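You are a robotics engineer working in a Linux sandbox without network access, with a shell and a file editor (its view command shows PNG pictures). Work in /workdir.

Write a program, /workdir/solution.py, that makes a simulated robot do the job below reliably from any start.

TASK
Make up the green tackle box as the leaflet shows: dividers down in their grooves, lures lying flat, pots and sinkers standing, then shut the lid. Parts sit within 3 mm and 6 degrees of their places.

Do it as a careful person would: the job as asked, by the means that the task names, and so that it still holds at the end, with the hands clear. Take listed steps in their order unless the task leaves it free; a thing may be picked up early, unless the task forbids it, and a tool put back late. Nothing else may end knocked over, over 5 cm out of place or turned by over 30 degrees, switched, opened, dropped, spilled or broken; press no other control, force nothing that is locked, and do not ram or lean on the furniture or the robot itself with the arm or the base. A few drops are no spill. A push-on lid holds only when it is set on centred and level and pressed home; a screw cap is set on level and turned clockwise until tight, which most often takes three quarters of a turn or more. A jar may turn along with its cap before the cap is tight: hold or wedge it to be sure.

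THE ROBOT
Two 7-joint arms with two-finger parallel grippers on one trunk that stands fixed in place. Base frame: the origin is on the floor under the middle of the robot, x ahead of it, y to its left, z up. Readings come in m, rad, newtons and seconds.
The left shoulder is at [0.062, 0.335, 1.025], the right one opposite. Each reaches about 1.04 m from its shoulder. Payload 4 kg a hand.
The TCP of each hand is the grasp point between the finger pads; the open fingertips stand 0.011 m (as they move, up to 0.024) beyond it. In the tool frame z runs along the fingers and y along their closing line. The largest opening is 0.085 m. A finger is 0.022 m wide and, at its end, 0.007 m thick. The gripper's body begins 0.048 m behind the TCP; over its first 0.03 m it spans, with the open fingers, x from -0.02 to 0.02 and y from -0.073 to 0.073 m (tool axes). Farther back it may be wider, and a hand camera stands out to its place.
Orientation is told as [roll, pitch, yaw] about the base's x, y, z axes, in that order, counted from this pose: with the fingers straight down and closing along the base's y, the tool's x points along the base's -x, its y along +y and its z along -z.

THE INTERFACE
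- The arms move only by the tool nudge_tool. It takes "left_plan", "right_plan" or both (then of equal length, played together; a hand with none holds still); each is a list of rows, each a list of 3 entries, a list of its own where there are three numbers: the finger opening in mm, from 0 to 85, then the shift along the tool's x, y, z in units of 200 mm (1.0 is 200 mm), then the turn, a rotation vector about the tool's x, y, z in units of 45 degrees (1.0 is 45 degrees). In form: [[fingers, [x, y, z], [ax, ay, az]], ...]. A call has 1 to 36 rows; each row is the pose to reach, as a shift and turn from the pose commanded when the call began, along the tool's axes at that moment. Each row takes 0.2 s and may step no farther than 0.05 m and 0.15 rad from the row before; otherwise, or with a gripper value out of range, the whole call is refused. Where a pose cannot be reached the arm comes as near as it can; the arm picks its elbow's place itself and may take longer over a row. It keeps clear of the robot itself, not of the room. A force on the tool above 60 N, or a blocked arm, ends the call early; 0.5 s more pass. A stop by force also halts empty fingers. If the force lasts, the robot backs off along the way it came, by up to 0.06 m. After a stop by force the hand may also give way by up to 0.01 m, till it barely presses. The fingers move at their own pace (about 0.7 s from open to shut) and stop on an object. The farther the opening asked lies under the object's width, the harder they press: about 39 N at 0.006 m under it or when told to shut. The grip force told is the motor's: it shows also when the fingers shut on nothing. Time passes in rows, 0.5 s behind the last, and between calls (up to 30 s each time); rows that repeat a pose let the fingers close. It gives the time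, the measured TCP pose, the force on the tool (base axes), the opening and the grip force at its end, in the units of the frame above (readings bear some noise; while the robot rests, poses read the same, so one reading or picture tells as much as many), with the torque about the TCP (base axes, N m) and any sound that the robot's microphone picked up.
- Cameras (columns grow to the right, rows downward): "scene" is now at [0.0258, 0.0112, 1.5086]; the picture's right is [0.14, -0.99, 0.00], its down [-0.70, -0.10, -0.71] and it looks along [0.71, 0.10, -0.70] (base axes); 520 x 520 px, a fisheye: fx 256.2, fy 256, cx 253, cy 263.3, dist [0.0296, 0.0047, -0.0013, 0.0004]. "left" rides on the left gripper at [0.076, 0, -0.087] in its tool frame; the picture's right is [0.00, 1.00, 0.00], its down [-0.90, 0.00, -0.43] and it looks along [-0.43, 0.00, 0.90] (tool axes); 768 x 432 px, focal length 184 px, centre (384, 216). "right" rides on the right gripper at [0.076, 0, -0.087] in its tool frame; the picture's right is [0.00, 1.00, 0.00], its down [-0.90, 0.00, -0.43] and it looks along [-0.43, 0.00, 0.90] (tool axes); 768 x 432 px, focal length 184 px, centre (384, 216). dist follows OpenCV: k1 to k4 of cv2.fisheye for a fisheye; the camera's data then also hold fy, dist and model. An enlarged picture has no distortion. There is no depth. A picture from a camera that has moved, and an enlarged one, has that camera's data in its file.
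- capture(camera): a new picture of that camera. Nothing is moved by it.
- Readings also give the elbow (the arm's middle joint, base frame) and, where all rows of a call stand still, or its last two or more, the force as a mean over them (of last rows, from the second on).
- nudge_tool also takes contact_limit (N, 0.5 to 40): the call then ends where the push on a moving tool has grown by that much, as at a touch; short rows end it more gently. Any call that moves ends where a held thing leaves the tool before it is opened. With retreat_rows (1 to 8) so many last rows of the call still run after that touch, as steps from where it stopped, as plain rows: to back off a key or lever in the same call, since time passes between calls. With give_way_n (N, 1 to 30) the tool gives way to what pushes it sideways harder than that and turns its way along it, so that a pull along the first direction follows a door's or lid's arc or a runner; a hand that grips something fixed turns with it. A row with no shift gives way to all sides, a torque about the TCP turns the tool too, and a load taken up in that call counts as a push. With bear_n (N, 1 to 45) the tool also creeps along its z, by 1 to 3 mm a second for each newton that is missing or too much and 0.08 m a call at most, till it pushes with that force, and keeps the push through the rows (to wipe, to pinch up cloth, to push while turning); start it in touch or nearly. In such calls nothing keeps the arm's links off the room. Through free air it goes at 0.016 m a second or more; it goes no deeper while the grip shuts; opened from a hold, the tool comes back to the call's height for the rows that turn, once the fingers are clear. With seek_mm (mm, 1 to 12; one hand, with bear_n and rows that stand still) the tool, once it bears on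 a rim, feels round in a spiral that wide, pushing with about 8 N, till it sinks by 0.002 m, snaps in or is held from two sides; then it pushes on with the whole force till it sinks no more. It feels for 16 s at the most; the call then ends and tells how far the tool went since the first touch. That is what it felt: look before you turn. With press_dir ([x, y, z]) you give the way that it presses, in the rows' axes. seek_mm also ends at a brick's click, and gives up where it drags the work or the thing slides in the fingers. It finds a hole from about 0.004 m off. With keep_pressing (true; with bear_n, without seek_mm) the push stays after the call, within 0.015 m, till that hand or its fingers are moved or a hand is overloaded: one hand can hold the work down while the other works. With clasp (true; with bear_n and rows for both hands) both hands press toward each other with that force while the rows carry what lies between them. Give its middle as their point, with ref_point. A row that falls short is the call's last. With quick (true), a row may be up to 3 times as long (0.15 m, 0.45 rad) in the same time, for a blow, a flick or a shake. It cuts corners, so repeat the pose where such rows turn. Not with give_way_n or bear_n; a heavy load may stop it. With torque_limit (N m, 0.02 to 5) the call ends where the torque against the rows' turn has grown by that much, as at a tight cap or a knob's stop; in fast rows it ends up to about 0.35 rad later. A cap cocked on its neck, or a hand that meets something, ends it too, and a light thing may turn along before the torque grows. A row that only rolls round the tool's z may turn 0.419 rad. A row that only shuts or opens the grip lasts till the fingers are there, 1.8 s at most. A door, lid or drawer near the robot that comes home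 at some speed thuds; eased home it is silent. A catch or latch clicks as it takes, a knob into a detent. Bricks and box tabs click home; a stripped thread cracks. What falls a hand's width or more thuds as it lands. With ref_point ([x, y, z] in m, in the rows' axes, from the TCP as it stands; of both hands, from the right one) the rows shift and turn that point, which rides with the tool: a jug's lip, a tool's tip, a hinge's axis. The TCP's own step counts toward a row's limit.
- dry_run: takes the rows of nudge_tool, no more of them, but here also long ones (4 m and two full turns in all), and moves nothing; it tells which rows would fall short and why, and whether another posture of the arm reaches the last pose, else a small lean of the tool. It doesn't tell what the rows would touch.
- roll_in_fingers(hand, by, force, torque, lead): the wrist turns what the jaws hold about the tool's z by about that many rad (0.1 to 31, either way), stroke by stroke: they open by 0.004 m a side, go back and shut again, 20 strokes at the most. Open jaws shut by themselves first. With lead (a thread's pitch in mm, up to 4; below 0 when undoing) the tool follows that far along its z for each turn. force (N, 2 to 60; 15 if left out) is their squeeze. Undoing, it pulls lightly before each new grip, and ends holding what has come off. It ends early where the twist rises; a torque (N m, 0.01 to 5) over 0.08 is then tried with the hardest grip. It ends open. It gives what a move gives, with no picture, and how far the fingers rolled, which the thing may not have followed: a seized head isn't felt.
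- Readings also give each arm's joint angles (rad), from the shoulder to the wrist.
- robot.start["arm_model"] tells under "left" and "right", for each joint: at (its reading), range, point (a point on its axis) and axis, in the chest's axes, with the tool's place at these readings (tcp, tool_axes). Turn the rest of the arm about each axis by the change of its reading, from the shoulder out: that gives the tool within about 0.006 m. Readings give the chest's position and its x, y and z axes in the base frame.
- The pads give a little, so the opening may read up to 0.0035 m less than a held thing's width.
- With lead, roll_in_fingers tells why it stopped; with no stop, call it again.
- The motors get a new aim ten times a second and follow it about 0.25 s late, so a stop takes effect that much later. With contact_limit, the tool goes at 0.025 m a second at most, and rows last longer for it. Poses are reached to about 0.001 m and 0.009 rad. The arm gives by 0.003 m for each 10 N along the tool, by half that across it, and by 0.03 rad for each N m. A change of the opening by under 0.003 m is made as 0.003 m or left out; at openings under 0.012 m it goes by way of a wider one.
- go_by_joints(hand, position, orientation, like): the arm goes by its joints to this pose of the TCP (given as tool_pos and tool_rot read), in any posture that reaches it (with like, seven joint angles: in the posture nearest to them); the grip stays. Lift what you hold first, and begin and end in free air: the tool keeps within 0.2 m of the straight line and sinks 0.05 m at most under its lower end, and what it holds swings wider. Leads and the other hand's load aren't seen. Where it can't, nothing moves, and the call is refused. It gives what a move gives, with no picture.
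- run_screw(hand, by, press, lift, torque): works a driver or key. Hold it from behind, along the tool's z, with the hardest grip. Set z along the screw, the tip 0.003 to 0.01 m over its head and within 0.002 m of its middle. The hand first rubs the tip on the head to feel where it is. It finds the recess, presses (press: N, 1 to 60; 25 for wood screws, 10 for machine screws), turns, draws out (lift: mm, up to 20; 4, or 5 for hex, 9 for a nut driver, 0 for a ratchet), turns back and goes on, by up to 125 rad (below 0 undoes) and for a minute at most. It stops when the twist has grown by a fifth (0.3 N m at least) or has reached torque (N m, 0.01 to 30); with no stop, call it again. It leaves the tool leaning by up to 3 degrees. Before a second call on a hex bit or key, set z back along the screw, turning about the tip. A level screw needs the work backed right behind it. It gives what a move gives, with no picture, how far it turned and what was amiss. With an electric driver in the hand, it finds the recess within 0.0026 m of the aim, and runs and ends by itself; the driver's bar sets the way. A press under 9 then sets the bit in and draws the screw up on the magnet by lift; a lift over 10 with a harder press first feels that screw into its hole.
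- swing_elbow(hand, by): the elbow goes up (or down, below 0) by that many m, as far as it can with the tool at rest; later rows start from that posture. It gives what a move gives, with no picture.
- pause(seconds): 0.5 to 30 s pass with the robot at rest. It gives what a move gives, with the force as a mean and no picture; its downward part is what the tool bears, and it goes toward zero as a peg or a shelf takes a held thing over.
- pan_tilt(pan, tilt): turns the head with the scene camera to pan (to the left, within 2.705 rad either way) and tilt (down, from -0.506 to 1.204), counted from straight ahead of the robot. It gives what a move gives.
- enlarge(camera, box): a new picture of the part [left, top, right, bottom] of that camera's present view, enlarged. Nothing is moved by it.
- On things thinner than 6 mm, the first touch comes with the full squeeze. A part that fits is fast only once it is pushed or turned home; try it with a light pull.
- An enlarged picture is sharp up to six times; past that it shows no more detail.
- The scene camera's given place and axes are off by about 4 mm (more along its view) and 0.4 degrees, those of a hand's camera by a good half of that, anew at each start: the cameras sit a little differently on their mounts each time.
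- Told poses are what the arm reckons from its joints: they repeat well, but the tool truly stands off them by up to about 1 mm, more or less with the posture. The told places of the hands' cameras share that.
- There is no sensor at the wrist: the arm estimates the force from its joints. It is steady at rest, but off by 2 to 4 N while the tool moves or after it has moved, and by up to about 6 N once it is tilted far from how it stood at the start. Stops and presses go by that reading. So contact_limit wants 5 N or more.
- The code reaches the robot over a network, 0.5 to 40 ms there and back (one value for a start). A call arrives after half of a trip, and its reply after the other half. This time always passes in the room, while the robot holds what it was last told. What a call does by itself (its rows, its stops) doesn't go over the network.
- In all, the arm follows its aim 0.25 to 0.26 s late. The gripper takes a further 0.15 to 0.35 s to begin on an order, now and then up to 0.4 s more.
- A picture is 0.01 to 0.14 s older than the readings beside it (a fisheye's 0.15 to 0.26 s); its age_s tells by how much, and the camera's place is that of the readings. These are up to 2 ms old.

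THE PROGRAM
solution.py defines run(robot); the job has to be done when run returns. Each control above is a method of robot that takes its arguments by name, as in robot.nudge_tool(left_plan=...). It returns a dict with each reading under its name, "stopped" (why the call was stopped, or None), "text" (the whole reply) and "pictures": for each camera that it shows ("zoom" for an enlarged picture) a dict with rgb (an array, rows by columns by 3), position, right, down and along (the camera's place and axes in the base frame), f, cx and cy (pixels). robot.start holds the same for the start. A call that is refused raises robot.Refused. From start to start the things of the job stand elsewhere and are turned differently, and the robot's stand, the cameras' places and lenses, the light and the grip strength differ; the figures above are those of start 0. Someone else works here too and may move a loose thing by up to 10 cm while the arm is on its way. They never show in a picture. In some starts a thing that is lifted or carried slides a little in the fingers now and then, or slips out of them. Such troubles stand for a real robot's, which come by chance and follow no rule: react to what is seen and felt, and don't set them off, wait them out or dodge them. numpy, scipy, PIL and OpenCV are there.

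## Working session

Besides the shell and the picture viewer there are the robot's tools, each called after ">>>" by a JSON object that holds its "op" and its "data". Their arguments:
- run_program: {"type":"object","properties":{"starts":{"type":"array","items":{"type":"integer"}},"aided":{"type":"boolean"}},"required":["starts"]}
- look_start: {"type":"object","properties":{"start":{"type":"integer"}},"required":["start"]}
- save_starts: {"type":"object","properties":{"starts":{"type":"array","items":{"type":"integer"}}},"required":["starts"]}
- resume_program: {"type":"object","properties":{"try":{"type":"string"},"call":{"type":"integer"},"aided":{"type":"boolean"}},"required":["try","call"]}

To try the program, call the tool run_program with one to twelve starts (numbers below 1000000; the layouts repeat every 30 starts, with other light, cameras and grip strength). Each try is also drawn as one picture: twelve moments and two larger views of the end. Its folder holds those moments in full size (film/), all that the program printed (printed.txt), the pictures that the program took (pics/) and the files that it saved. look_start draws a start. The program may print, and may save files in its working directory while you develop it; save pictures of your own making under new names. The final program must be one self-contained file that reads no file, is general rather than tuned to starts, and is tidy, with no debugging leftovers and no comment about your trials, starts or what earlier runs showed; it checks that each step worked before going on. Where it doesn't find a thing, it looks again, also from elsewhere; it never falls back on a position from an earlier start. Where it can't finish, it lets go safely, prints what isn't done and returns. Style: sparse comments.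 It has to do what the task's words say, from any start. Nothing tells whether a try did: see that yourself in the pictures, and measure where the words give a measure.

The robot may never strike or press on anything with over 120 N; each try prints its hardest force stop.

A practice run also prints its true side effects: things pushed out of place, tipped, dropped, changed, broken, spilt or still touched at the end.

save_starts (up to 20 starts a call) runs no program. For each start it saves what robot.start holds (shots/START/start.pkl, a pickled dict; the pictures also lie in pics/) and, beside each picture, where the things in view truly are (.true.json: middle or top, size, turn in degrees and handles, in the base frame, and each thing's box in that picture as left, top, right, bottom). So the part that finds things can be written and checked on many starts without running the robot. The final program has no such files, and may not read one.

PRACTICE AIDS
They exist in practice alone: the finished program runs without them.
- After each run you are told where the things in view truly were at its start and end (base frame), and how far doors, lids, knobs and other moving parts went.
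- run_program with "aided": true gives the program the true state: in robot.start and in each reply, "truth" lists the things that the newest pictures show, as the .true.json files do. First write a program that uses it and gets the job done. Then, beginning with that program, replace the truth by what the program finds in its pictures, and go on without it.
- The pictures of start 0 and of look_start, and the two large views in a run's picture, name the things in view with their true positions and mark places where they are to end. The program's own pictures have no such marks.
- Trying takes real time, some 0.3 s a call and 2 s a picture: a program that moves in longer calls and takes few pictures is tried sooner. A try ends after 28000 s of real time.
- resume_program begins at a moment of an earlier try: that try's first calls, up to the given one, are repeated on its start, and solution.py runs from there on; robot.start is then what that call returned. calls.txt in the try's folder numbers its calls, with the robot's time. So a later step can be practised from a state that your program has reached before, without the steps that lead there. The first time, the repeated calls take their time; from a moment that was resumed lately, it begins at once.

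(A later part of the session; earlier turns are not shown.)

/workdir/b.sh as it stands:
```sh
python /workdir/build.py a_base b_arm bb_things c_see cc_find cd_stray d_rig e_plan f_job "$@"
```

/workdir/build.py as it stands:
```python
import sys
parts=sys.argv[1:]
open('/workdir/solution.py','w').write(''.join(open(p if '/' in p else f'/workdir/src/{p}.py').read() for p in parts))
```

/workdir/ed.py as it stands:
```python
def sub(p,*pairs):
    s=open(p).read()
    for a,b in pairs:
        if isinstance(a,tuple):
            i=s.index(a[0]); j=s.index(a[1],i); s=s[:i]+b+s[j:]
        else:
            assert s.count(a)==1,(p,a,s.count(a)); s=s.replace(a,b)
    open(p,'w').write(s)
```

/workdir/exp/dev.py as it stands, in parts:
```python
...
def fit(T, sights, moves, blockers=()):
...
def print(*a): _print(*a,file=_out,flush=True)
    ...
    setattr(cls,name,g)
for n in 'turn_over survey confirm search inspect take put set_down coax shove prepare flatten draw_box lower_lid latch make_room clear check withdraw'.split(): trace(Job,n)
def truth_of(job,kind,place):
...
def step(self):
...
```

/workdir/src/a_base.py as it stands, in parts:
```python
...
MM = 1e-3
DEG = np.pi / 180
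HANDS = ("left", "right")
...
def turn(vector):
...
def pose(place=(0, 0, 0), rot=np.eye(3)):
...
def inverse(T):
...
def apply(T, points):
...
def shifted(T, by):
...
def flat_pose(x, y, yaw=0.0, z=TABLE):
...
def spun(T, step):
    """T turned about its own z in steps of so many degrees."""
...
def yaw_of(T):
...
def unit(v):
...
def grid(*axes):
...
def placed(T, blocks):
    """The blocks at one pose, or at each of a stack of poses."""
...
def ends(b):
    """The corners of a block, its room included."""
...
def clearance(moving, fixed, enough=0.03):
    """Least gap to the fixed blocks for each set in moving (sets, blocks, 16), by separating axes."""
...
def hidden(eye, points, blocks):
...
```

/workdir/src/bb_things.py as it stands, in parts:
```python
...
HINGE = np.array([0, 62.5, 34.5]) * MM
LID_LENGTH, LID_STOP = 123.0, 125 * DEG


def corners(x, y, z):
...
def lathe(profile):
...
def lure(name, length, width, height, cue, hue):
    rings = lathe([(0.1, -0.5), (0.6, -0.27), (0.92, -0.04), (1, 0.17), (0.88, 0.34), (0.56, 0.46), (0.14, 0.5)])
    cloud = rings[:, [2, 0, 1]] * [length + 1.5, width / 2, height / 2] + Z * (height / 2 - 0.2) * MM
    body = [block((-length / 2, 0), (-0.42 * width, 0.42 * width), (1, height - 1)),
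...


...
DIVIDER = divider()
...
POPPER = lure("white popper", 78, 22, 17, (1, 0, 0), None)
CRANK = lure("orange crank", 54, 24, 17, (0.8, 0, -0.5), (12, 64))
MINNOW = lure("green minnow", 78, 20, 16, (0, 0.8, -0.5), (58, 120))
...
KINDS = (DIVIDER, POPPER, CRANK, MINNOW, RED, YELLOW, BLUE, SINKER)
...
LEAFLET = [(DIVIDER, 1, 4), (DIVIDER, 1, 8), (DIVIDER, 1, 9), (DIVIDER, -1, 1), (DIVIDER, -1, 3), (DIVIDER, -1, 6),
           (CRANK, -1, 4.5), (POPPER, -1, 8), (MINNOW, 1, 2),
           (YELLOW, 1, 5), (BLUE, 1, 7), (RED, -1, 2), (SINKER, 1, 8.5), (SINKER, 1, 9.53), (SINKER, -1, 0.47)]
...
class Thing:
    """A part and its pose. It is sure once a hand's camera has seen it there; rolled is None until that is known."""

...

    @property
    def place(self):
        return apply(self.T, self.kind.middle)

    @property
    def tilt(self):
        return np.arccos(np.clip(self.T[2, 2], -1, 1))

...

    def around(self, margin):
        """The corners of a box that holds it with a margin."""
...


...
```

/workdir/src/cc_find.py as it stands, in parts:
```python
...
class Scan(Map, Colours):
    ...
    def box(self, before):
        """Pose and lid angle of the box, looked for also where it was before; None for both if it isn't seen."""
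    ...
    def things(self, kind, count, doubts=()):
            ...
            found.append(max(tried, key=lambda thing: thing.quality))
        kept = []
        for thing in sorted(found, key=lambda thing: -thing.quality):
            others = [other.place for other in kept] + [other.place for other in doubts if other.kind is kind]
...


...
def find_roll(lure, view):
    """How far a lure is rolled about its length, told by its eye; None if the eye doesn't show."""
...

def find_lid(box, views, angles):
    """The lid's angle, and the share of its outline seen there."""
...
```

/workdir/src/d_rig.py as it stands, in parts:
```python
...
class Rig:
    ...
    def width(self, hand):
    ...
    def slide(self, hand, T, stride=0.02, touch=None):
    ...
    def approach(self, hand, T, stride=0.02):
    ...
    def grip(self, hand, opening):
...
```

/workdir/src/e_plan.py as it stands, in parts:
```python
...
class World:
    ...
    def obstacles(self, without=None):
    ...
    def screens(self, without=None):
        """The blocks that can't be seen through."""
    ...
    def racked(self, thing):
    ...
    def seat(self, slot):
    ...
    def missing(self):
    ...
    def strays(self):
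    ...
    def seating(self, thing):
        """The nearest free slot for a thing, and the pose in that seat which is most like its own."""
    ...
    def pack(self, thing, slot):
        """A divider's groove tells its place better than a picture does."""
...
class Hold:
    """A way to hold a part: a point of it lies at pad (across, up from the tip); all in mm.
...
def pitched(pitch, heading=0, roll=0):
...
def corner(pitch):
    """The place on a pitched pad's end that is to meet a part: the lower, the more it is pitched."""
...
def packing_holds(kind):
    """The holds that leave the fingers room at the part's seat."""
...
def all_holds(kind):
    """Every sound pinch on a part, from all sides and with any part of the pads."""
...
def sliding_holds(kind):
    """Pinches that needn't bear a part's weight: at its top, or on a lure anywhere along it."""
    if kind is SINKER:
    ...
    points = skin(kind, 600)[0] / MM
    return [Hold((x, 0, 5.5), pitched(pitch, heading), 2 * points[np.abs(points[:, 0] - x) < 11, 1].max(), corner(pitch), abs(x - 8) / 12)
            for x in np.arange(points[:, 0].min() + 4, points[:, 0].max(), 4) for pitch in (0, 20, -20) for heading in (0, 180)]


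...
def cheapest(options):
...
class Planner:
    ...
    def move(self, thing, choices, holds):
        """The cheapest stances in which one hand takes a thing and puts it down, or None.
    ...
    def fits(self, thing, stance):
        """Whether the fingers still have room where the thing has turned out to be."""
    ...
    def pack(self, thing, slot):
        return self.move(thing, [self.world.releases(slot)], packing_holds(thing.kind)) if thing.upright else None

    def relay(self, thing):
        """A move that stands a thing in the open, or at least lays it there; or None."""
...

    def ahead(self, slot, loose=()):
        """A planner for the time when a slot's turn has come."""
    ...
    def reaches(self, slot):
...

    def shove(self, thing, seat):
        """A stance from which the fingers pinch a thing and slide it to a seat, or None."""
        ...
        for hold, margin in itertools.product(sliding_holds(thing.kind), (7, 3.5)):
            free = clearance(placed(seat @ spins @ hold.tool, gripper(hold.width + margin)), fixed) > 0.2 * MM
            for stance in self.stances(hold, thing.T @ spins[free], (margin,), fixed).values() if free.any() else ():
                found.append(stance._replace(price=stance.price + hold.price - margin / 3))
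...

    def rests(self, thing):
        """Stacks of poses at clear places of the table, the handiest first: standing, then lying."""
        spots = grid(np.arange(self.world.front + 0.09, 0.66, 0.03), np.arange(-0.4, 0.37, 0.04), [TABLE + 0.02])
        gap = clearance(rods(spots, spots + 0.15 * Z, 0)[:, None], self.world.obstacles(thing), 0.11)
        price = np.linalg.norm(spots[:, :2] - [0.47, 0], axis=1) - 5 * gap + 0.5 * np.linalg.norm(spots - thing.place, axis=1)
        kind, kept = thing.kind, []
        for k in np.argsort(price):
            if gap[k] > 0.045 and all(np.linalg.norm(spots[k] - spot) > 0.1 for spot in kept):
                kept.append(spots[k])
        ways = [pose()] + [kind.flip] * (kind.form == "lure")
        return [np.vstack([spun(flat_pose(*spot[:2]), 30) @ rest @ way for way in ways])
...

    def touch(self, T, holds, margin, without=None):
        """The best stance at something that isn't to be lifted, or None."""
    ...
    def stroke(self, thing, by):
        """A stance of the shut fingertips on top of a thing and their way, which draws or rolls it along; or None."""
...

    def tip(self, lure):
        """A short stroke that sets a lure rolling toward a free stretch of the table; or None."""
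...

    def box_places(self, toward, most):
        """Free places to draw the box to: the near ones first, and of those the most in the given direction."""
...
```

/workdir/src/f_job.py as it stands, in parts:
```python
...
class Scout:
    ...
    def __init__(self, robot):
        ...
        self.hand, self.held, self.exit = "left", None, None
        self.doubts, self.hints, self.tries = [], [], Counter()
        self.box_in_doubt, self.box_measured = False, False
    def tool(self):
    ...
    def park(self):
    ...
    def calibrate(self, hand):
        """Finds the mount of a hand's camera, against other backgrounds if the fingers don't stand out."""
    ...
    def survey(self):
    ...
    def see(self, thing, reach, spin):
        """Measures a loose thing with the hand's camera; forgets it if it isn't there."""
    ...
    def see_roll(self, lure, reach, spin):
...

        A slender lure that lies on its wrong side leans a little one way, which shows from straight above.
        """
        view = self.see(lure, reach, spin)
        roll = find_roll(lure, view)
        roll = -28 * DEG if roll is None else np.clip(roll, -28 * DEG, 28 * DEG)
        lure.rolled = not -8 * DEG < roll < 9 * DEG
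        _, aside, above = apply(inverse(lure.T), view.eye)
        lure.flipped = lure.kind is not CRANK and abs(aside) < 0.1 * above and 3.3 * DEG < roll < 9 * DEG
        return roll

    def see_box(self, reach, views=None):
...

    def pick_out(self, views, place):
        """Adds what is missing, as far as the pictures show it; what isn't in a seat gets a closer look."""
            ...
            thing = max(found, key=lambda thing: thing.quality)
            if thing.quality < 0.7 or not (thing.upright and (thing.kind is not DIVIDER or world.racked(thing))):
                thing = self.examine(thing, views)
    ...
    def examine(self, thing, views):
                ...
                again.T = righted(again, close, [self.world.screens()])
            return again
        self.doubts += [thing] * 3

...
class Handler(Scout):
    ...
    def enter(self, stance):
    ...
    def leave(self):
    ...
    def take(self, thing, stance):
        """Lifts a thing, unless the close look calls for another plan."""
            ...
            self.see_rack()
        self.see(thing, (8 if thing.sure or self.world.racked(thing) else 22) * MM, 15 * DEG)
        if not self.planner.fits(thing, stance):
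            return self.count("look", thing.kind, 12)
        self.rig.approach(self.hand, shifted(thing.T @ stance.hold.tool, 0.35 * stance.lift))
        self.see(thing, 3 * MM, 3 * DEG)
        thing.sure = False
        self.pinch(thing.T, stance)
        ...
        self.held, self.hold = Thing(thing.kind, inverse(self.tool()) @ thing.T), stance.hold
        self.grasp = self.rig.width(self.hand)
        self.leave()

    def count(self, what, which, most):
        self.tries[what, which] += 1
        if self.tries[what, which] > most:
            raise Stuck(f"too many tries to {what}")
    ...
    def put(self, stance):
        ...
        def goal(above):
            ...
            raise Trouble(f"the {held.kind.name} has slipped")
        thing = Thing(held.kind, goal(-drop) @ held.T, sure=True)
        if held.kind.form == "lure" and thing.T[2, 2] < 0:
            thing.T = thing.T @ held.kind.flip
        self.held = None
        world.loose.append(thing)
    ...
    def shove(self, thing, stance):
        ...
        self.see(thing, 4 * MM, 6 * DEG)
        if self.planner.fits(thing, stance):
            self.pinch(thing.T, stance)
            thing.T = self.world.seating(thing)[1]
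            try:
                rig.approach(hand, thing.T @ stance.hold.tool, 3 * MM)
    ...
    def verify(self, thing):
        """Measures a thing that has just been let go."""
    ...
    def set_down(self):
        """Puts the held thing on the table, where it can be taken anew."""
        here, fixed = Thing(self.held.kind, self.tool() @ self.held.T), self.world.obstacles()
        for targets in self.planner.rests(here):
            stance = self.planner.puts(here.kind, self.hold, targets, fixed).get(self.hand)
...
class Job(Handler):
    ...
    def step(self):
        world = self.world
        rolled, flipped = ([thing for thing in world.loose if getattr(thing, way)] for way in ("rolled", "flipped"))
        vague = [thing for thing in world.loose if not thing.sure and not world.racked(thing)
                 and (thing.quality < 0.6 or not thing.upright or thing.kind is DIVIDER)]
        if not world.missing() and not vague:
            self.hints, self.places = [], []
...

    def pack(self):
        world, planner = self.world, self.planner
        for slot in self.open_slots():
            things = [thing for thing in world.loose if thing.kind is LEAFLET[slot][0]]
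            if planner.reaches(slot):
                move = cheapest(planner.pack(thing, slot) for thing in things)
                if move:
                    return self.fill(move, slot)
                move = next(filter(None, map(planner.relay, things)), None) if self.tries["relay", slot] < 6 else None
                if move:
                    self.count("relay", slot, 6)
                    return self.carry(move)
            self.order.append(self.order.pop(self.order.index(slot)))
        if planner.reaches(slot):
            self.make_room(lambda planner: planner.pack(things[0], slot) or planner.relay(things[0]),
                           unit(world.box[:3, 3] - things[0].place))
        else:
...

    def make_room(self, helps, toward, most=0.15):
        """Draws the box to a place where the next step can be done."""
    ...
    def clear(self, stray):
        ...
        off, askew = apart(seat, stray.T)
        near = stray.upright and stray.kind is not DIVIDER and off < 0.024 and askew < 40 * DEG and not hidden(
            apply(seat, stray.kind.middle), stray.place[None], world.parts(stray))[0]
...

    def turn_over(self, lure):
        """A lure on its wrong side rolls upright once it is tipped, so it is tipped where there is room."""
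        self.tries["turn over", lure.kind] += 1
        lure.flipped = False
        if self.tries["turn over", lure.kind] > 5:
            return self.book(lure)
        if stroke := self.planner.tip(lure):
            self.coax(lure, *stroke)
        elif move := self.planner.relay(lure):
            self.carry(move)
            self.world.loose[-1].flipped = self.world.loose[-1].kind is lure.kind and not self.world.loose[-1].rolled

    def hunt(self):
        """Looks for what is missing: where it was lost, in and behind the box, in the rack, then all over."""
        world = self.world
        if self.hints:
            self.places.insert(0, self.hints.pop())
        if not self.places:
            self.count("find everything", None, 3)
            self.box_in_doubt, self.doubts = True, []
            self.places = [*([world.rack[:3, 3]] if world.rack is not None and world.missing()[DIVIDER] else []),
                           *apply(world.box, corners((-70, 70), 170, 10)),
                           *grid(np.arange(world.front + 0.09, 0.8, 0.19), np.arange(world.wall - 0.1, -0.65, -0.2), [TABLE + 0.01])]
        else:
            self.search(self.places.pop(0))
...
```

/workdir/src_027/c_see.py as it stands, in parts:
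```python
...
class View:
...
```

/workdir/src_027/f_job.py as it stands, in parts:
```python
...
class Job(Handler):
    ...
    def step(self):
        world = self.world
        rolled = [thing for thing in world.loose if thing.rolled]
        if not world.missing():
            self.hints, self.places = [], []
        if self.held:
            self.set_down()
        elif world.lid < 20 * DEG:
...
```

View /workdir/v.png

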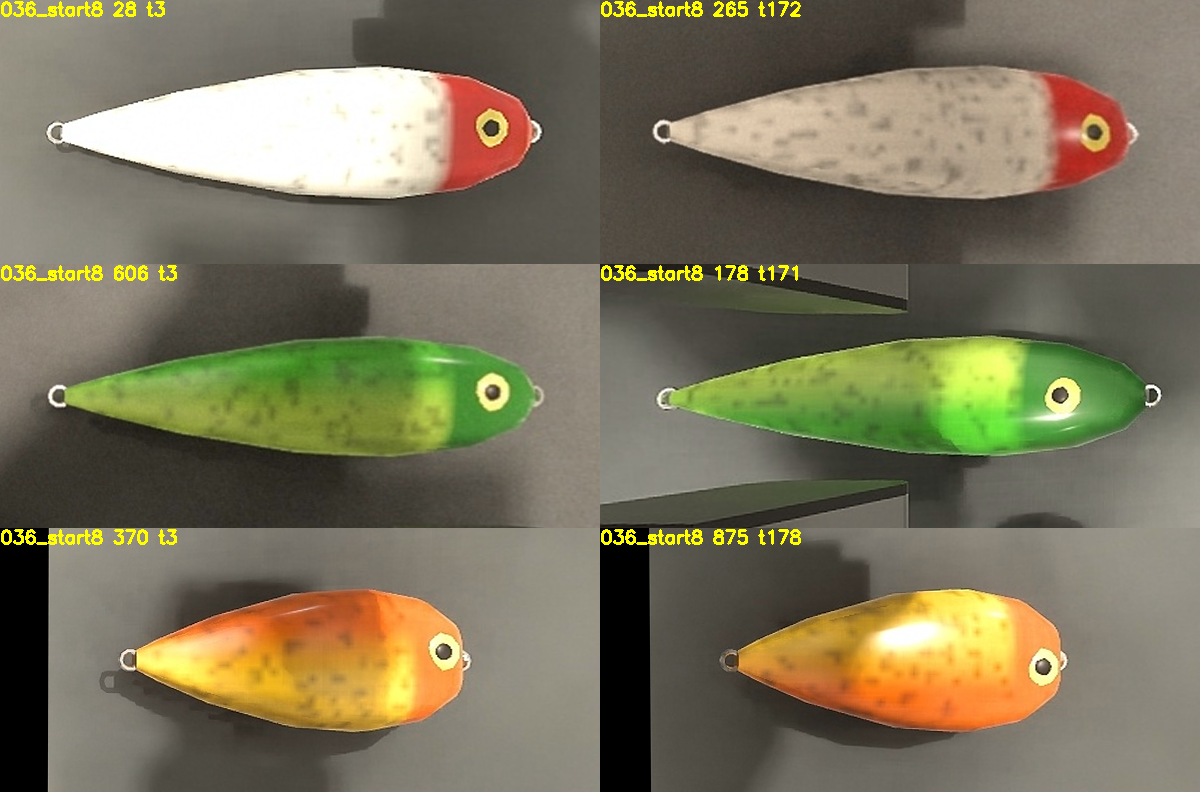

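```bash
cd /workdir && cat > t56.py <<'E'
from t55 import *
R=[]
print({(s['kind'][:3],s['truth']['tilt']):s['truth']['foot_top_z'] for s in S if s['T'][2,3]<0.7415 and s['truth']['tilt'] in(3,11,25,164,172,171,163,178,76)})
HEAD=[(POPPER.cloud[POPPER.cloud[:,0]>0.012],np.array([1.,-1,0]))]
for s in S:
    k=[k for k in KINDS if k.name==s['kind']][0]; t=s['truth']['tilt']
    if abs(s['T'][2,2])<0.99: continue
    v=vw(s); v.blockers=placed(s['tool'],gripper(s['w'])); c=apply(inverse(s['T']),v.eye)
    lat='lat' if abs(c[1]/c[2])>0.1 else 'al'
    if k is POPPER:
        if t not in(3,172) or lat=='lat': continue
        o=find_roll(Thing(k,s['T']),v); T,q=fit(s['T'],[(v,HEAD)],shifts(MM,s['T'][:3,1]),s['blockers']); o2=find_roll(Thing(k,T),v)
        key=(k.name[:3],t,'head' if c[0]>0 else 'tail','shut' if s['w']<5 else 'open')
        R.append((key+('a',),o/DEG if o is not None else np.nan)); R.append((key+('b',),o2/DEG if o2 is not None else np.nan))
    else:
        L=np.ptp(k.cloud[:,0]); pts=grid(np.linspace(-0.25,0.2,20)*L,[1,-1],[0.25,0.35,0.45,0.55])
        r=np.interp(pts[:,0]/L,[-.5,-.27,-.04,.17,.34],[.1,.6,.92,1,.88])
        P=np.c_[pts[:,0],pts[:,1]*r*pts[:,2]*k.width/2*MM*1.2,k.height/2*(1+r*np.sqrt(1-(1.2*pts[:,2])**2))]
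        W=apply(s['T'],P); ok=~hidden(v.eye,W,np.vstack([v.blockers,*s['blockers']]))
        col=v.sample(v.project(W)[None])[0]; d=(col[:,0]-col[:,1])*(1 if k is MINNOW else -1)
        d=np.where(ok,d,np.nan).reshape(20,2,4); d=np.nanmedian(d[:,1]-d[:,0])
        R.append(((k.name[:3],'up' if t<30 else 'flip' if t>150 else 'edge','shut' if s['w']<5 else 'open'),d))
for key in sorted({r[0] for r in R}):
    a=np.array([r[1] for r in R if r[0]==key]); print(*key,len(a),np.nanquantile(a,[0,.05,.5,.95,1]).round(2),np.isnan(a).sum())
E
python t56.py 2>/dev/null
```

```text
{('ora', 3): [0.739, 0.758], ('whi', 3): [0.739, 0.758], ('gre', 3): [0.739, 0.757], ('gre', 25): [0.734, 0.761], ('gre', 11): [0.738, 0.758], ('whi', 25): [0.733, 0.762], ('whi', 11): [0.738, 0.759], ('whi', 172): [0.737, 0.76], ('ora', 178): [0.739, 0.758], ('gre', 76): [0.731, 0.765], ('gre', 171): [0.737, 0.759], ('gre', 163): [0.736, 0.759], ('whi', 164): [0.736, 0.76], ('ora', 172): [0.738, 0.759]}
gre edge open 8 [-0.11 -0.11 -0.06 -0.02 -0.01] 0
gre flip open 14 [-0.54 -0.54 -0.47 -0.35 -0.35] 0
gre flip shut 36 [-0.57 -0.57 -0.43 -0.29 -0.28] 5
gre up open 84 [0.1  0.13 0.35 0.48 0.55] 0
gre up shut 320 [-0.02  0.06  0.26  0.51  0.56] 157
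ora flip open 4 [-0.6  -0.58 -0.45 -0.38 -0.37] 0
ora flip shut 80 [-0.65 -0.65 -0.42 -0.31 -0.3 ] 59
ora up open 68 [-0.04  0.31  0.4   0.52  0.56] 0
ora up shut 38 [0.26 0.29 0.4  0.46 0.47] 9
whi 3 head open a 25 [-1.28 -0.72  0.39  2.15  2.46] 0
whi 3 head open b 25 [-6.84 -4.45  2.22  3.73  5.5 ] 0
whi 3 head shut a 51 [-4.88 -0.98  0.39  2.42  3.14] 0
whi 3 head shut b 51 [-7.23 -2.58  2.19  3.32  3.57] 0
whi 3 tail open a 39 [-1.04 -0.28  0.5   1.56  2.44] 0
whi 3 tail open b 39 [-2.97 -1.85  0.71  3.36  3.61] 0
whi 172 head shut a 13 [2.68 2.77 3.05 3.73 3.91] 0
whi 172 head shut b 13 [0.33 0.49 0.97 6.42 6.8 ] 0
whi 172 tail open a 17 [4.05 4.08 4.32 5.71 5.79] 0
whi 172 tail open b 17 [3.85 4.37 5.4  7.9  7.97] 0
```

```bash
cd /workdir && cat > t57.py <<'E'
from t55 import *
def speckles(lure, view, screens):
    kind = lure.kind
    along, angle = np.meshgrid(np.linspace(-0.3, 0.27, 130), np.linspace(-1, 1, 80))
    radius = np.interp(along, [-0.5, -0.27, -0.04, 0.17, 0.34], [0.1, 0.6, 0.92, 1, 0.88])
    points = np.dstack([along, radius * np.sin(angle) / 2, radius * np.cos(angle) / 2]) * np.ptp(kind.cloud, axis=0)
    points = apply(lure.T, points + kind.middle)
    light = view.sample(view.project(points)).mean(2)
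    fine = np.clip(cv2.GaussianBlur(light, (0, 0), 0.8) - cv2.GaussianBlur(light, (0, 0), 3), -0.03, 0.03)
    blocked = hidden(view.eye, points.reshape(-1, 3), np.vstack([view.blockers, *screens])).reshape(light.shape)
    return fine * ~ndimage.binary_dilation(blocked, iterations=4)
def like(a,b):
    m=cv2.matchTemplate(b,a[18:-18,8:-8],cv2.TM_CCORR_NORMED); return m.max(),np.unravel_index(m.argmax(),m.shape)
if __name__=='__main__':
  ref={};R=[];ims=[]
  for s in S:
    k=[k for k in KINDS if k.name==s['kind']][0]; t=s['truth']['tilt']
    if abs(s['T'][2,2])<0.99: continue
    v=vw(s); v.blockers=placed(s['tool'],gripper(s['w'])); sp=speckles(Thing(k,s['T']),v,s['blockers']); key=(s['run'],k.name)
    d=apply(inverse(s['T']),v.eye)[2]
    ref.setdefault(key,[])
    if len(ref[key])<2:
        if t==3: ref[key].append(sp)
        if len(ref[key])==2 and k is POPPER: ims.append(sp)
        continue
    m,at=like(ref[key][1],sp)
    R.append(((k.name[:3],'t3' if t==3 else 'up' if t<30 else 'flip' if t>150 else 'edge','shut' if s['w']<5 else 'open'),m))
  for key in sorted({r[0] for r in R}):
    a=np.array([r[1] for r in R if r[0]==key]); print(*key,len(a),np.nanquantile(a,[0,.05,.25,.5,.95,1]).round(2))
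  cv2.imwrite('v.png',cv2.resize(np.vstack([np.hstack(ims[i:i+4]) for i in (0,4,8,12)])*4000+128,None,fx=2,fy=2))
E
python t57.py 2>/dev/null
```

```text
gre edge open 8 [0.12 0.12 0.16 0.19 0.26 0.27]
gre flip open 14 [0.12 0.12 0.15 0.17 0.19 0.2 ]
gre flip shut 36 [0.12 0.13 0.15 0.19 0.23 0.23]
gre t3 open 18 [0.49 0.49 0.57 0.67 0.79 0.79]
gre t3 shut 71 [0.   0.   0.23 0.31 0.85 0.91]
gre up open 30 [0.27 0.43 0.5  0.57 0.7  0.74]
gre up shut 227 [0.   0.   0.11 0.17 0.69 0.9 ]
ora flip open 4 [0.18 0.18 0.22 0.24 0.25 0.26]
ora flip shut 80 [0.02 0.03 0.04 0.1  0.24 0.27]
ora t3 open 30 [0.35 0.37 0.51 0.67 0.83 0.83]
ora t3 shut 34 [0.   0.04 0.12 0.34 0.89 0.97]
whi edge shut 2 [0.17 0.17 0.18 0.2  0.22 0.23]
whi flip open 17 [0.11 0.11 0.13 0.15 0.23 0.32]
whi flip shut 27 [0.04 0.06 0.17 0.29 0.4  0.41]
whi t3 open 26 [0.12 0.16 0.57 0.74 0.88 0.9 ]
whi t3 shut 70 [0.09 0.14 0.25 0.35 0.98 0.99]
whi up open 21 [0.38 0.43 0.52 0.6  0.68 0.69]
whi up shut 106 [0.1  0.17 0.26 0.4  0.96 1.  ]
```

View /workdir/v.png

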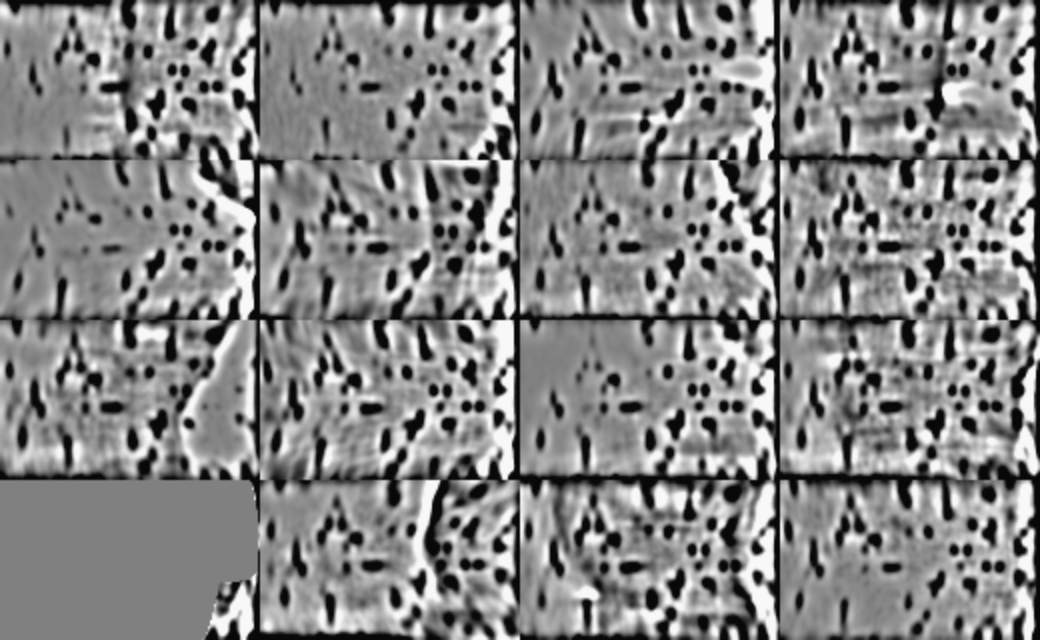

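```bash
cd /workdir && cat > /tmp/e.py <<'E'
from ed import sub
sub('src/cc_find.py',
 ('def find_lid(box','''def speckles(lure, view, screens):
    """The fine pattern on a lure's upper side, laid out flat; zero where it is hidden."""
    along, angle = np.meshgrid(np.linspace(-0.3, 0.27, 130), np.linspace(-1, 1, 80))
    radius = np.interp(along, *LURE_PROFILE.T[::-1]) / 2
    points = np.dstack([along, radius * np.sin(angle), radius * np.cos(angle)]) * np.ptp(lure.kind.cloud, axis=0)
    points = apply(lure.T, points + lure.kind.middle)
    light = view.sample(view.project(points)).mean(2)
    fine = np.clip(cv2.GaussianBlur(light, (0, 0), 0.8) - cv2.GaussianBlur(light, (0, 0), 3), -0.03, 0.03)
    blocked = hidden(view.eye, points.reshape(-1, 3), np.vstack([view.blockers, screens])).reshape(light.shape)
    return fine * ~ndimage.binary_dilation(blocked, iterations=4)


def likeness(known, pattern):
    part = known[18:-18, 8:-8]
    return cv2.matchTemplate(pattern, part, cv2.TM_CCORR_NORMED).max() if min(np.mean(a != 0) for a in (part, pattern)) > 0.4 else 0


def find_lid(box'''))
sub('src/bb_things.py',
 ('''    rings = lathe([(0.1, -0.5), (0.6, -0.27), (0.92, -0.04), (1, 0.17), (0.88, 0.34), (0.56, 0.46), (0.14, 0.5)])
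    cloud = rings[:''','''    cloud = lathe(LURE_PROFILE)[:'''),
 ('LID_LENGTH, LID_STOP = 123.0, 125 * DEG\n','''LID_LENGTH, LID_STOP = 123.0, 125 * DEG
LURE_PROFILE = np.array([(0.1, -0.5), (0.6, -0.27), (0.92, -0.04), (1, 0.17), (0.88, 0.34), (0.56, 0.46), (0.14, 0.5)])
'''),
 ('''    """A part and its pose. It is sure once a hand's camera has seen it there; rolled is None until that is known."""''',
  '''    """A part and its pose. It is sure once a hand's camera has seen it there.

    A lure may be rolled off its flat (None until that is known), or flipped: not showing its upper side.
    """'''))
sub('src/e_plan.py',
 (('    def tip(self','    def box_places(self'),''),
 (('    def rests(self, thing):','        spots = grid('),'''    def clearings(self, thing):
        """Clear places on the table, the handiest first, each in all headings."""
'''),
 ('        kind, kept = thing.kind, []\n','        kept = []\n'),
 (('        ways = [pose()] + [kind.flip]','    def touch(self'),'''        return [spun(flat_pose(*spot[:2]), 30) for spot in kept[:4]]

    def rests(self, thing):
        """Stacks of poses in which to put a thing on the table: standing, then lying."""
        kind = thing.kind
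        ways = [pose()] + [kind.flip] * thing.flipped
        return [np.vstack([spots @ rest @ way for way in ways])
                for rest in (pose(), kind.fallen) if rest is not None for spots in self.clearings(thing)]

'''),
 ('    def ahead(self','''    def overturn(self, lure):
        """A move that stands a lure on its head, leaning so far that it falls onto its other side; or None."""
        leans = [turn(Y * angle * DEG) for angle in (120, 114, 106)]
        leans = [pose(-Z * (lure.kind.cloud @ rot[2]).min(), rot) for rot in leans]
        return self.move(lure, [spots @ lean for lean in leans for spots in self.clearings(lure)[:2]], all_holds(lure.kind))

    def ahead(self'''),
 ('packing_holds(thing.kind)) if thing.upright else None','packing_holds(thing.kind)) if thing.fit else None'),
 ('    def box_places(self','''    def free(self, thing):
        """A stroke that draws a thing on the table away from what stands next to it; or None."""
        ways, fixed = spun(pose(), 30)[:, :3, 0] * 0.02, self.world.obstacles(thing)
        paths = np.array([[shifted(thing.T, share * way) for share in (0, 0.3, 1)] for way in ways])
        now, on_way, then = clearance(placed(paths, thing.kind.body).reshape(3 * len(ways), -1, 16), fixed, 0.05).reshape(-1, 3).T
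        good = (on_way > now - MM) & (then > now + 6 * MM) & (paths[:, 2, 0, 3] > self.world.front + 0.05)
        return next(filter(None, (self.stroke(thing, ways[k]) for k in np.argsort(-then)[:4] if good[k])), None)

    def box_places(self'''))
sub('src/bb_things.py',('    def around(self','''    @property
    def fit(self):
        """Whether it can go into its seat the way up it is."""
        return self.upright and not self.flipped

    def around(self'''))
sub('src/f_job.py',
 ('''

        A slender lure that lies on its wrong side leans a little one way, which shows from straight above.
        """''','"""'),
 (('        _, aside, above =','        return roll\n'),''),
 ('self.doubts, self.hints, self.tries = [], [], Counter()','self.doubts, self.hints, self.faces, self.tries = [], [], {}, Counter()'),
 ('if thing.quality < 0.7 or not (thing.upright and (thing.kind is not DIVIDER or world.racked(thing))):','if thing.quality < 0.7 or self.puzzling(thing):'),
 ('    def pick_out(self','''    def puzzling(self, thing):
        """Whether it takes a close look to tell which way up a thing is."""
        return not thing.upright or thing.kind in self.faces or thing.kind is DIVIDER and not self.world.racked(thing)

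    def pick_out(self'''),
 ('''            return again
''','''            if again.kind in self.faces:
                patterns = [speckles(again, view, self.world.screens()) for view in close]
                again.flipped = max(itertools.starmap(likeness, itertools.product(self.faces[again.kind], patterns))) < 0.36
            return again
'''),
 ('''        self.see(thing, (8 if thing.sure or self.world.racked(thing) else 22) * MM, 15 * DEG)
''','''        views = [self.see(thing, (8 if thing.sure or self.world.racked(thing) else 22) * MM, 15 * DEG)]
'''),
 ('''        self.see(thing, 3 * MM, 3 * DEG)
''','''        views.append(self.see(thing, 3 * MM, 3 * DEG))
        if thing.kind.form == "lure" and thing.kind not in self.faces:
            self.faces[thing.kind] = [speckles(thing, view, self.world.screens(thing)) for view in views]
'''),
 ('''        self.grasp = self.rig.width(self.hand)
''','''        self.grasp, self.held.flipped = self.rig.width(self.hand), thing.flipped
'''),
 ('''        thing = Thing(held.kind, goal(-drop) @ held.T, sure=True)
        if held.kind.form == "lure" and thing.T[2, 2] < 0:
            thing.T = thing.T @ held.kind.flip
''','''        thing = Thing(held.kind, goal(-drop) @ held.T, sure=not held.flipped)
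'''),
 ('''        self.leave()
        self.verify(thing)

    def carry''','''        self.leave()
        if thing.sure:
            self.verify(thing)

    def carry'''),
 ('''        here, fixed = Thing(self.held.kind, self.tool() @ self.held.T), self.world.obstacles()
''','''        here, fixed = copy.copy(self.held), self.world.obstacles()
        here.T = self.tool() @ here.T
'''),
 (('        rolled, flipped = (','        if not world.missing() and not vague'),'''        rolled = [thing for thing in world.loose if thing.rolled]
        flipped = [thing for thing in world.loose if thing.flipped and thing.upright and thing not in world.strays()]
        vague = [thing for thing in world.loose if not (thing.sure or world.racked(thing))
                 and (thing.quality < 0.6 or self.puzzling(thing))]
'''),
 ('near = stray.upright and','near = stray.fit and'),
 (('    def turn_over(self','    def hunt(self'),'''    def turn_over(self, lure):
        """A lure on its edge is rolled flat and looked at again; one on its wrong side is turned over."""
        self.tries["turn over", lure.kind] += 1
        if self.tries["turn over", lure.kind] > 12:
            lure.flipped = False
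        elif lure.rolled is None:
            lure.sure = not self.flatten(lure)
        elif move := self.planner.overturn(lure):
            self.carry(move)
        else:
            self.fetch(lure)

    def fetch(self, thing):
        """Gets a thing that can't be taken as it should be into the open: by hand, by a stroke, or by drawing the box."""
        self.count("get at a part", thing.kind, 16)
        if move := self.planner.relay(thing):
            self.carry(move)
        elif self.tries["free", thing.kind] < 6 and not self.world.racked(thing) and (stroke := self.planner.free(thing)):
            self.tries["free", thing.kind] += 1
            self.coax(thing, *stroke)
        else:
            self.make_room(lambda planner: planner.relay(thing), unit(self.world.box[:3, 3] - thing.place))

'''),
 (('    def pack(self):','    def make_room(self'),'''    def pack(self):
        world, planner, slots = self.world, self.planner, self.open_slots()
        reached = list(filter(planner.reaches, slots))
        if not reached:
            return self.make_room(lambda planner: planner.reaches(slots[0]), -X)
        for slot in reached:
            things = [thing for thing in world.loose if thing.kind is LEAFLET[slot][0]]
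            if move := cheapest(planner.pack(thing, slot) for thing in things):
                return self.fill(move, slot)
            if self.tries["relay", slot] < 6 and (move := next(filter(None, map(planner.relay, things)), None)):
                self.tries["relay", slot] += 1
                return self.carry(move)
            self.order.append(self.order.pop(self.order.index(slot)))
        self.fetch(things[0])

'''))
E
PYTHONPATH=. python /tmp/e.py; sed -i "s/'turn_over survey/'fetch turn_over survey/" exp/dev.py; cat >> exp/dev.py <<'E'
_likeness=likeness
def likeness(a,b):
    r=_likeness(a,b); _out.write(f' like{r:.2f}'); return r
E
cat > t58.py <<'E'
from t50 import *
w=world0('036_start21'); P=Planner(FakeRig(),w); print(w.front,w.wall,[(c[:2,3].round(2),round(yaw_of(c)/DEG)) for c in w.cards])
for k,p in ((POPPER,(0.654,0.313,93)),(CRANK,(0.454,0.131,174)),(MINNOW,(0.47,-0.28,177)),(CRANK,(0.47,0.2,50))):
    th=Thing(k,flat_pose(p[0],p[1],p[2]*DEG)); w.loose=[t for t in w.loose if t.kind is not k]+[th]
    for f in (P.relay,P.overturn,P.free):
        t=time.time(); m=f(th)
        print(k.name,f.__name__,m and (m[1] if f==P.free else (round(m.price,1),m.pick.hand,[round(np.arccos(-(s.T@s.hold.tool)[2,2])/DEG) for s in m[2:]])),f'{time.time()-t:.1f}s')
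E
python t58.py
```

```text
0.25875000000000004 0.5050000000000001 [(array([ 0.69, -0.48]), 0), (array([0.67, 0.26]), 0)]
white popper relay None 2.1s
white popper overturn None 0.7s
white popper free [-0.01803011  0.00010324  0.        ] 0.8s
orange crank relay None 1.9s
orange crank overturn None 0.7s
orange crank free [-0.00980979  0.0191302   0.        ] 0.4s/workdir/t58.py:7: RuntimeWarning: invalid value encountered in arccos
  print(k.name,f.__name__,m and (m[1] if f==P.free else (round(m.price,1),m.pick.hand,[round(np.arccos(-(s.T@s.hold.tool)[2,2])/DEG) for s in m[2:]])),f'{time.time()-t:.1f}s')
Traceback (most recent call last):
  File "/workdir/t58.py", line 7, in <module>
    print(k.name,f.__name__,m and (m[1] if f==P.free else (round(m.price,1),m.pick.hand,[round(np.arccos(-(s.T@s.hold.tool)[2,2])/DEG) for s in m[2:]])),f'{time.time()-t:.1f}s')
                                                                                         ~~~~~^^^^^^^^^^^^^^^^^^^^^^^^^^^^^^^^^^^^^^^^
ValueError: cannot convert float NaN to integer
```

```bash
cd /workdir && cat > /tmp/e.py <<'E'
from ed import sub
sub('src/e_plan.py',
 (('    def free(self','    def box_places(self'),'''    def ways_out(self, thing):
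        """Short ways on the table that lead a thing away from what stands next to it; the best first."""
        ways, fixed = spun(pose(), 30)[:, :3, 0] * 0.024, self.world.obstacles(thing)
        paths = np.array([[shifted(thing.T, share * way) for share in (0, 0.3, 1)] for way in ways])
        now, on_way, then = clearance(placed(paths, thing.kind.body).reshape(3 * len(ways), -1, 16), fixed, 0.05).reshape(-1, 3).T
        good = (on_way > now - MM) & (then > now + 6 * MM) & (paths[:, 2, 0, 3] > self.world.front + 0.05)
        return [ways[k] for k in np.argsort(-then)[:4] if good[k]]

'''))
sub('src/f_job.py',
 (('    def shove(self','        if self.planner.fits(thing, stance):\n            self.pinch'),'''    def shove(self, thing, stance, way=None):
        """Pinches a thing and slides it along a way on the table or, with none given, to its seat."""
        rig, hand, thing.T = self.rig, stance.hand, stance.T
        self.enter(stance)
        self.see_box(14 * MM) if way is None else self.see(thing, 8 * MM, 15 * DEG)
        rig.approach(hand, shifted(thing.T @ stance.hold.tool, 0.35 * stance.lift))
        if way is None:
            self.see_box(2 * MM)
        self.see(thing, 4 * MM, 6 * DEG)
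'''),
 ('            thing.T = self.world.seating(thing)[1]\n','            thing.T = self.world.seating(thing)[1] if way is None else shifted(thing.T, way)\n'),
 (('    def fetch(self','    def hunt(self'),'''    def fetch(self, thing):
        """Gets a thing that can't be taken as it should be into the open: by hand, or by drawing the box away."""
        planner = self.planner
        self.count("get at a part", thing.kind, 16)
        if move := planner.relay(thing):
            return self.carry(move)
        for way in planner.ways_out(thing) if not self.world.racked(thing) and self.tries["get at a part", thing.kind] % 4 else ():
            if stance := thing.upright and thing.kind is not DIVIDER and planner.shove(thing, shifted(thing.T, way)):
                return self.shove(thing, stance, way)
            if stroke := planner.stroke(thing, way):
                return self.coax(thing, *stroke)
        self.make_room(lambda planner: planner.relay(thing), unit(self.world.box[:3, 3] - thing.place))

'''))
E
PYTHONPATH=. python /tmp/e.py; cat > t58.py <<'E'
from t50 import *
w=world0('036_start21'); P=Planner(FakeRig(),w); print(w.front,w.wall,[(c[:2,3].round(2),round(yaw_of(c)/DEG)) for c in w.cards])
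for k,p in ((POPPER,(0.654,0.313,93)),(CRANK,(0.454,0.131,174)),(MINNOW,(0.47,-0.28,177)),(CRANK,(0.55,0.25,50)),(POPPER,(0.4,-0.1,90))):
    th=Thing(k,flat_pose(p[0],p[1],p[2]*DEG)); w.loose=[t for t in w.loose if t.kind is not k]+[th]
    for f in (P.relay,P.overturn):
        t=time.time(); m=f(th)
        print(k.name,f.__name__,m and (round(m.price,1),m.pick.hand,[round(np.arccos(-(s.T@s.hold.tool)[2,2].clip(-1,1))/DEG) for s in m[2:]]),f'{time.time()-t:.1f}s')
    print([(y.round(3)[:2],bool(P.shove(th,shifted(th.T,y)))) for y in P.ways_out(th)])
E
python t58.py
```

```text
0.25875000000000004 0.5050000000000001 [(array([ 0.69, -0.48]), 0), (array([0.67, 0.26]), 0)]
white popper relay None 2.2s
white popper overturn None 0.7s
[(array([-0.024,  0.   ]), False), (array([-0.021,  0.012]), False), (array([-0.021, -0.012]), False), (array([-0.012,  0.021]), False)]
orange crank relay None 1.9s
orange crank overturn None 0.7s
[(array([-0.012,  0.021]), False), (array([0.021, 0.012]), False), (array([0.012, 0.021]), False), (array([-0.021,  0.012]), False)]
green minnow relay (np.float64(-0.7), 'right', [0, 0]) 0.4s
green minnow overturn (np.float64(6.9), 'right', [60, 52]) 1.1s
[]
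orange crank relay (np.float64(-0.5), 'left', [0, 0]) 0.2s
orange crank overturn (np.float64(6.2), 'left', [45, 61]) 1.1s
[]
white popper relay (np.float64(2.2), 'right', [25, 25]) 0.2s
white popper overturn (np.float64(7.6), 'right', [60, 54]) 0.6s
[]
```

```bash
cd /workdir && cat > /tmp/e.py <<'E'
from ed import sub
sub('src/e_plan.py',
 ('''    return [Hold((x, 0, 5.5), pitched(pitch, heading), 2 * points[np.abs(points[:, 0] - x) < 11, 1].max(), corner(pitch), abs(x - 8) / 12)
            for x in np.arange(points[:, 0].min() + 4, points[:, 0].max(), 4) for pitch in (0, 20, -20) for heading in (0, 180)]
''','''    pinches = [(x, 0, 2 * points[np.abs(points[:, 0] - x) < 11, 1].max(), abs(x - 8) / 12)
               for x in np.arange(points[:, 0].min() + 4, points[:, 0].max(), 4)] + [(0, 90, np.ptp(points[:, 0]) - 1, 4)]
    return [Hold((x, 0, 5.5), pitched(pitch, heading + half), width, corner(pitch), price)
            for x, heading, width, price in pinches for pitch in (0, 20, -20) for half in (0, 180)]
'''),
 ('or on a lure anywhere along it."""','or on a lure anywhere along it or at its ends."""'),
 ('gripper(hold.width + margin)), fixed) > 0.2 * MM\n','gripper(min(85, hold.width + margin))), fixed) > 0.2 * MM\n'))
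E
PYTHONPATH=. python /tmp/e.py; python t58.py | head -7
cat > exp/x.py <<'E'

def main(robot):
    global TMAX
    TMAX=1e9
    job=Job(robot)
    for h in HANDS: job.calibrate(h)
    job.survey(); w=job.world; job.prepared=True; rnd=np.random.default_rng(int(w.box[0,3]*1e6))
    class Done(Exception): pass
    def stop(): raise Done()
    job.pack=stop
    for k in range(9):
        kind=(POPPER,MINNOW,CRANK)[k%3]
        if robot.last['t']>1300: break
        upset=False
        try:
            lure=[t for t in w.loose if t.kind is kind][0]
            m=job.planner.relay(lure)
            if not m: job.fetch(lure); continue
            job.take(lure,m.pick)
            if not job.held: continue
            job.enter(m.put); T=job.tool(); ax=(T@job.held.T)[:3,0]
            job.rig.slide(job.hand,pose(T[:3,3]-Z*rnd.uniform(0,0.02),turn(ax*rnd.choice([-1,1])*0.4)@T[:3,:3])); a=job.rig.asked[job.hand]; job.rig.grip(job.hand,45); job.rig.grip(job.hand,a)
            job.rig.slide(job.hand,T); robot.capture(camera=job.hand); print('DROPPED',kind.name,[u['tilt'] for u in robot.things(kind.name)])
        except Trouble as e: print('trouble',e)
        upset=True
        for n in range(40):
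            try:
                if upset: job.regroup()
                upset=False; job.step()
            except Trouble as e: print('Looking again',e); upset=True
            except Done: break
        job.park(); robot.capture(camera='scene'); print('RESULT',kind.name,[u['tilt'] for u in robot.things(kind.name)],robot.last['t']); job.tries.clear()
    job.park()
E
sh b.sh exp/dev.py exp/x.py
```

```text
0.25875000000000004 0.5050000000000001 [(array([ 0.69, -0.48]), 0), (array([0.67, 0.26]), 0)]
white popper relay None 2.0s
white popper overturn None 0.7s
[(array([-0.024,  0.   ]), False), (array([-0.021,  0.012]), False), (array([-0.021, -0.012]), False), (array([-0.012,  0.021]), False)]
orange crank relay None 1.9s
orange crank overturn None 0.7s
[(array([-0.012,  0.021]), False), (array([0.021, 0.012]), False), (array([0.012, 0.021]), False), (array([-0.021,  0.012]), False)]
```

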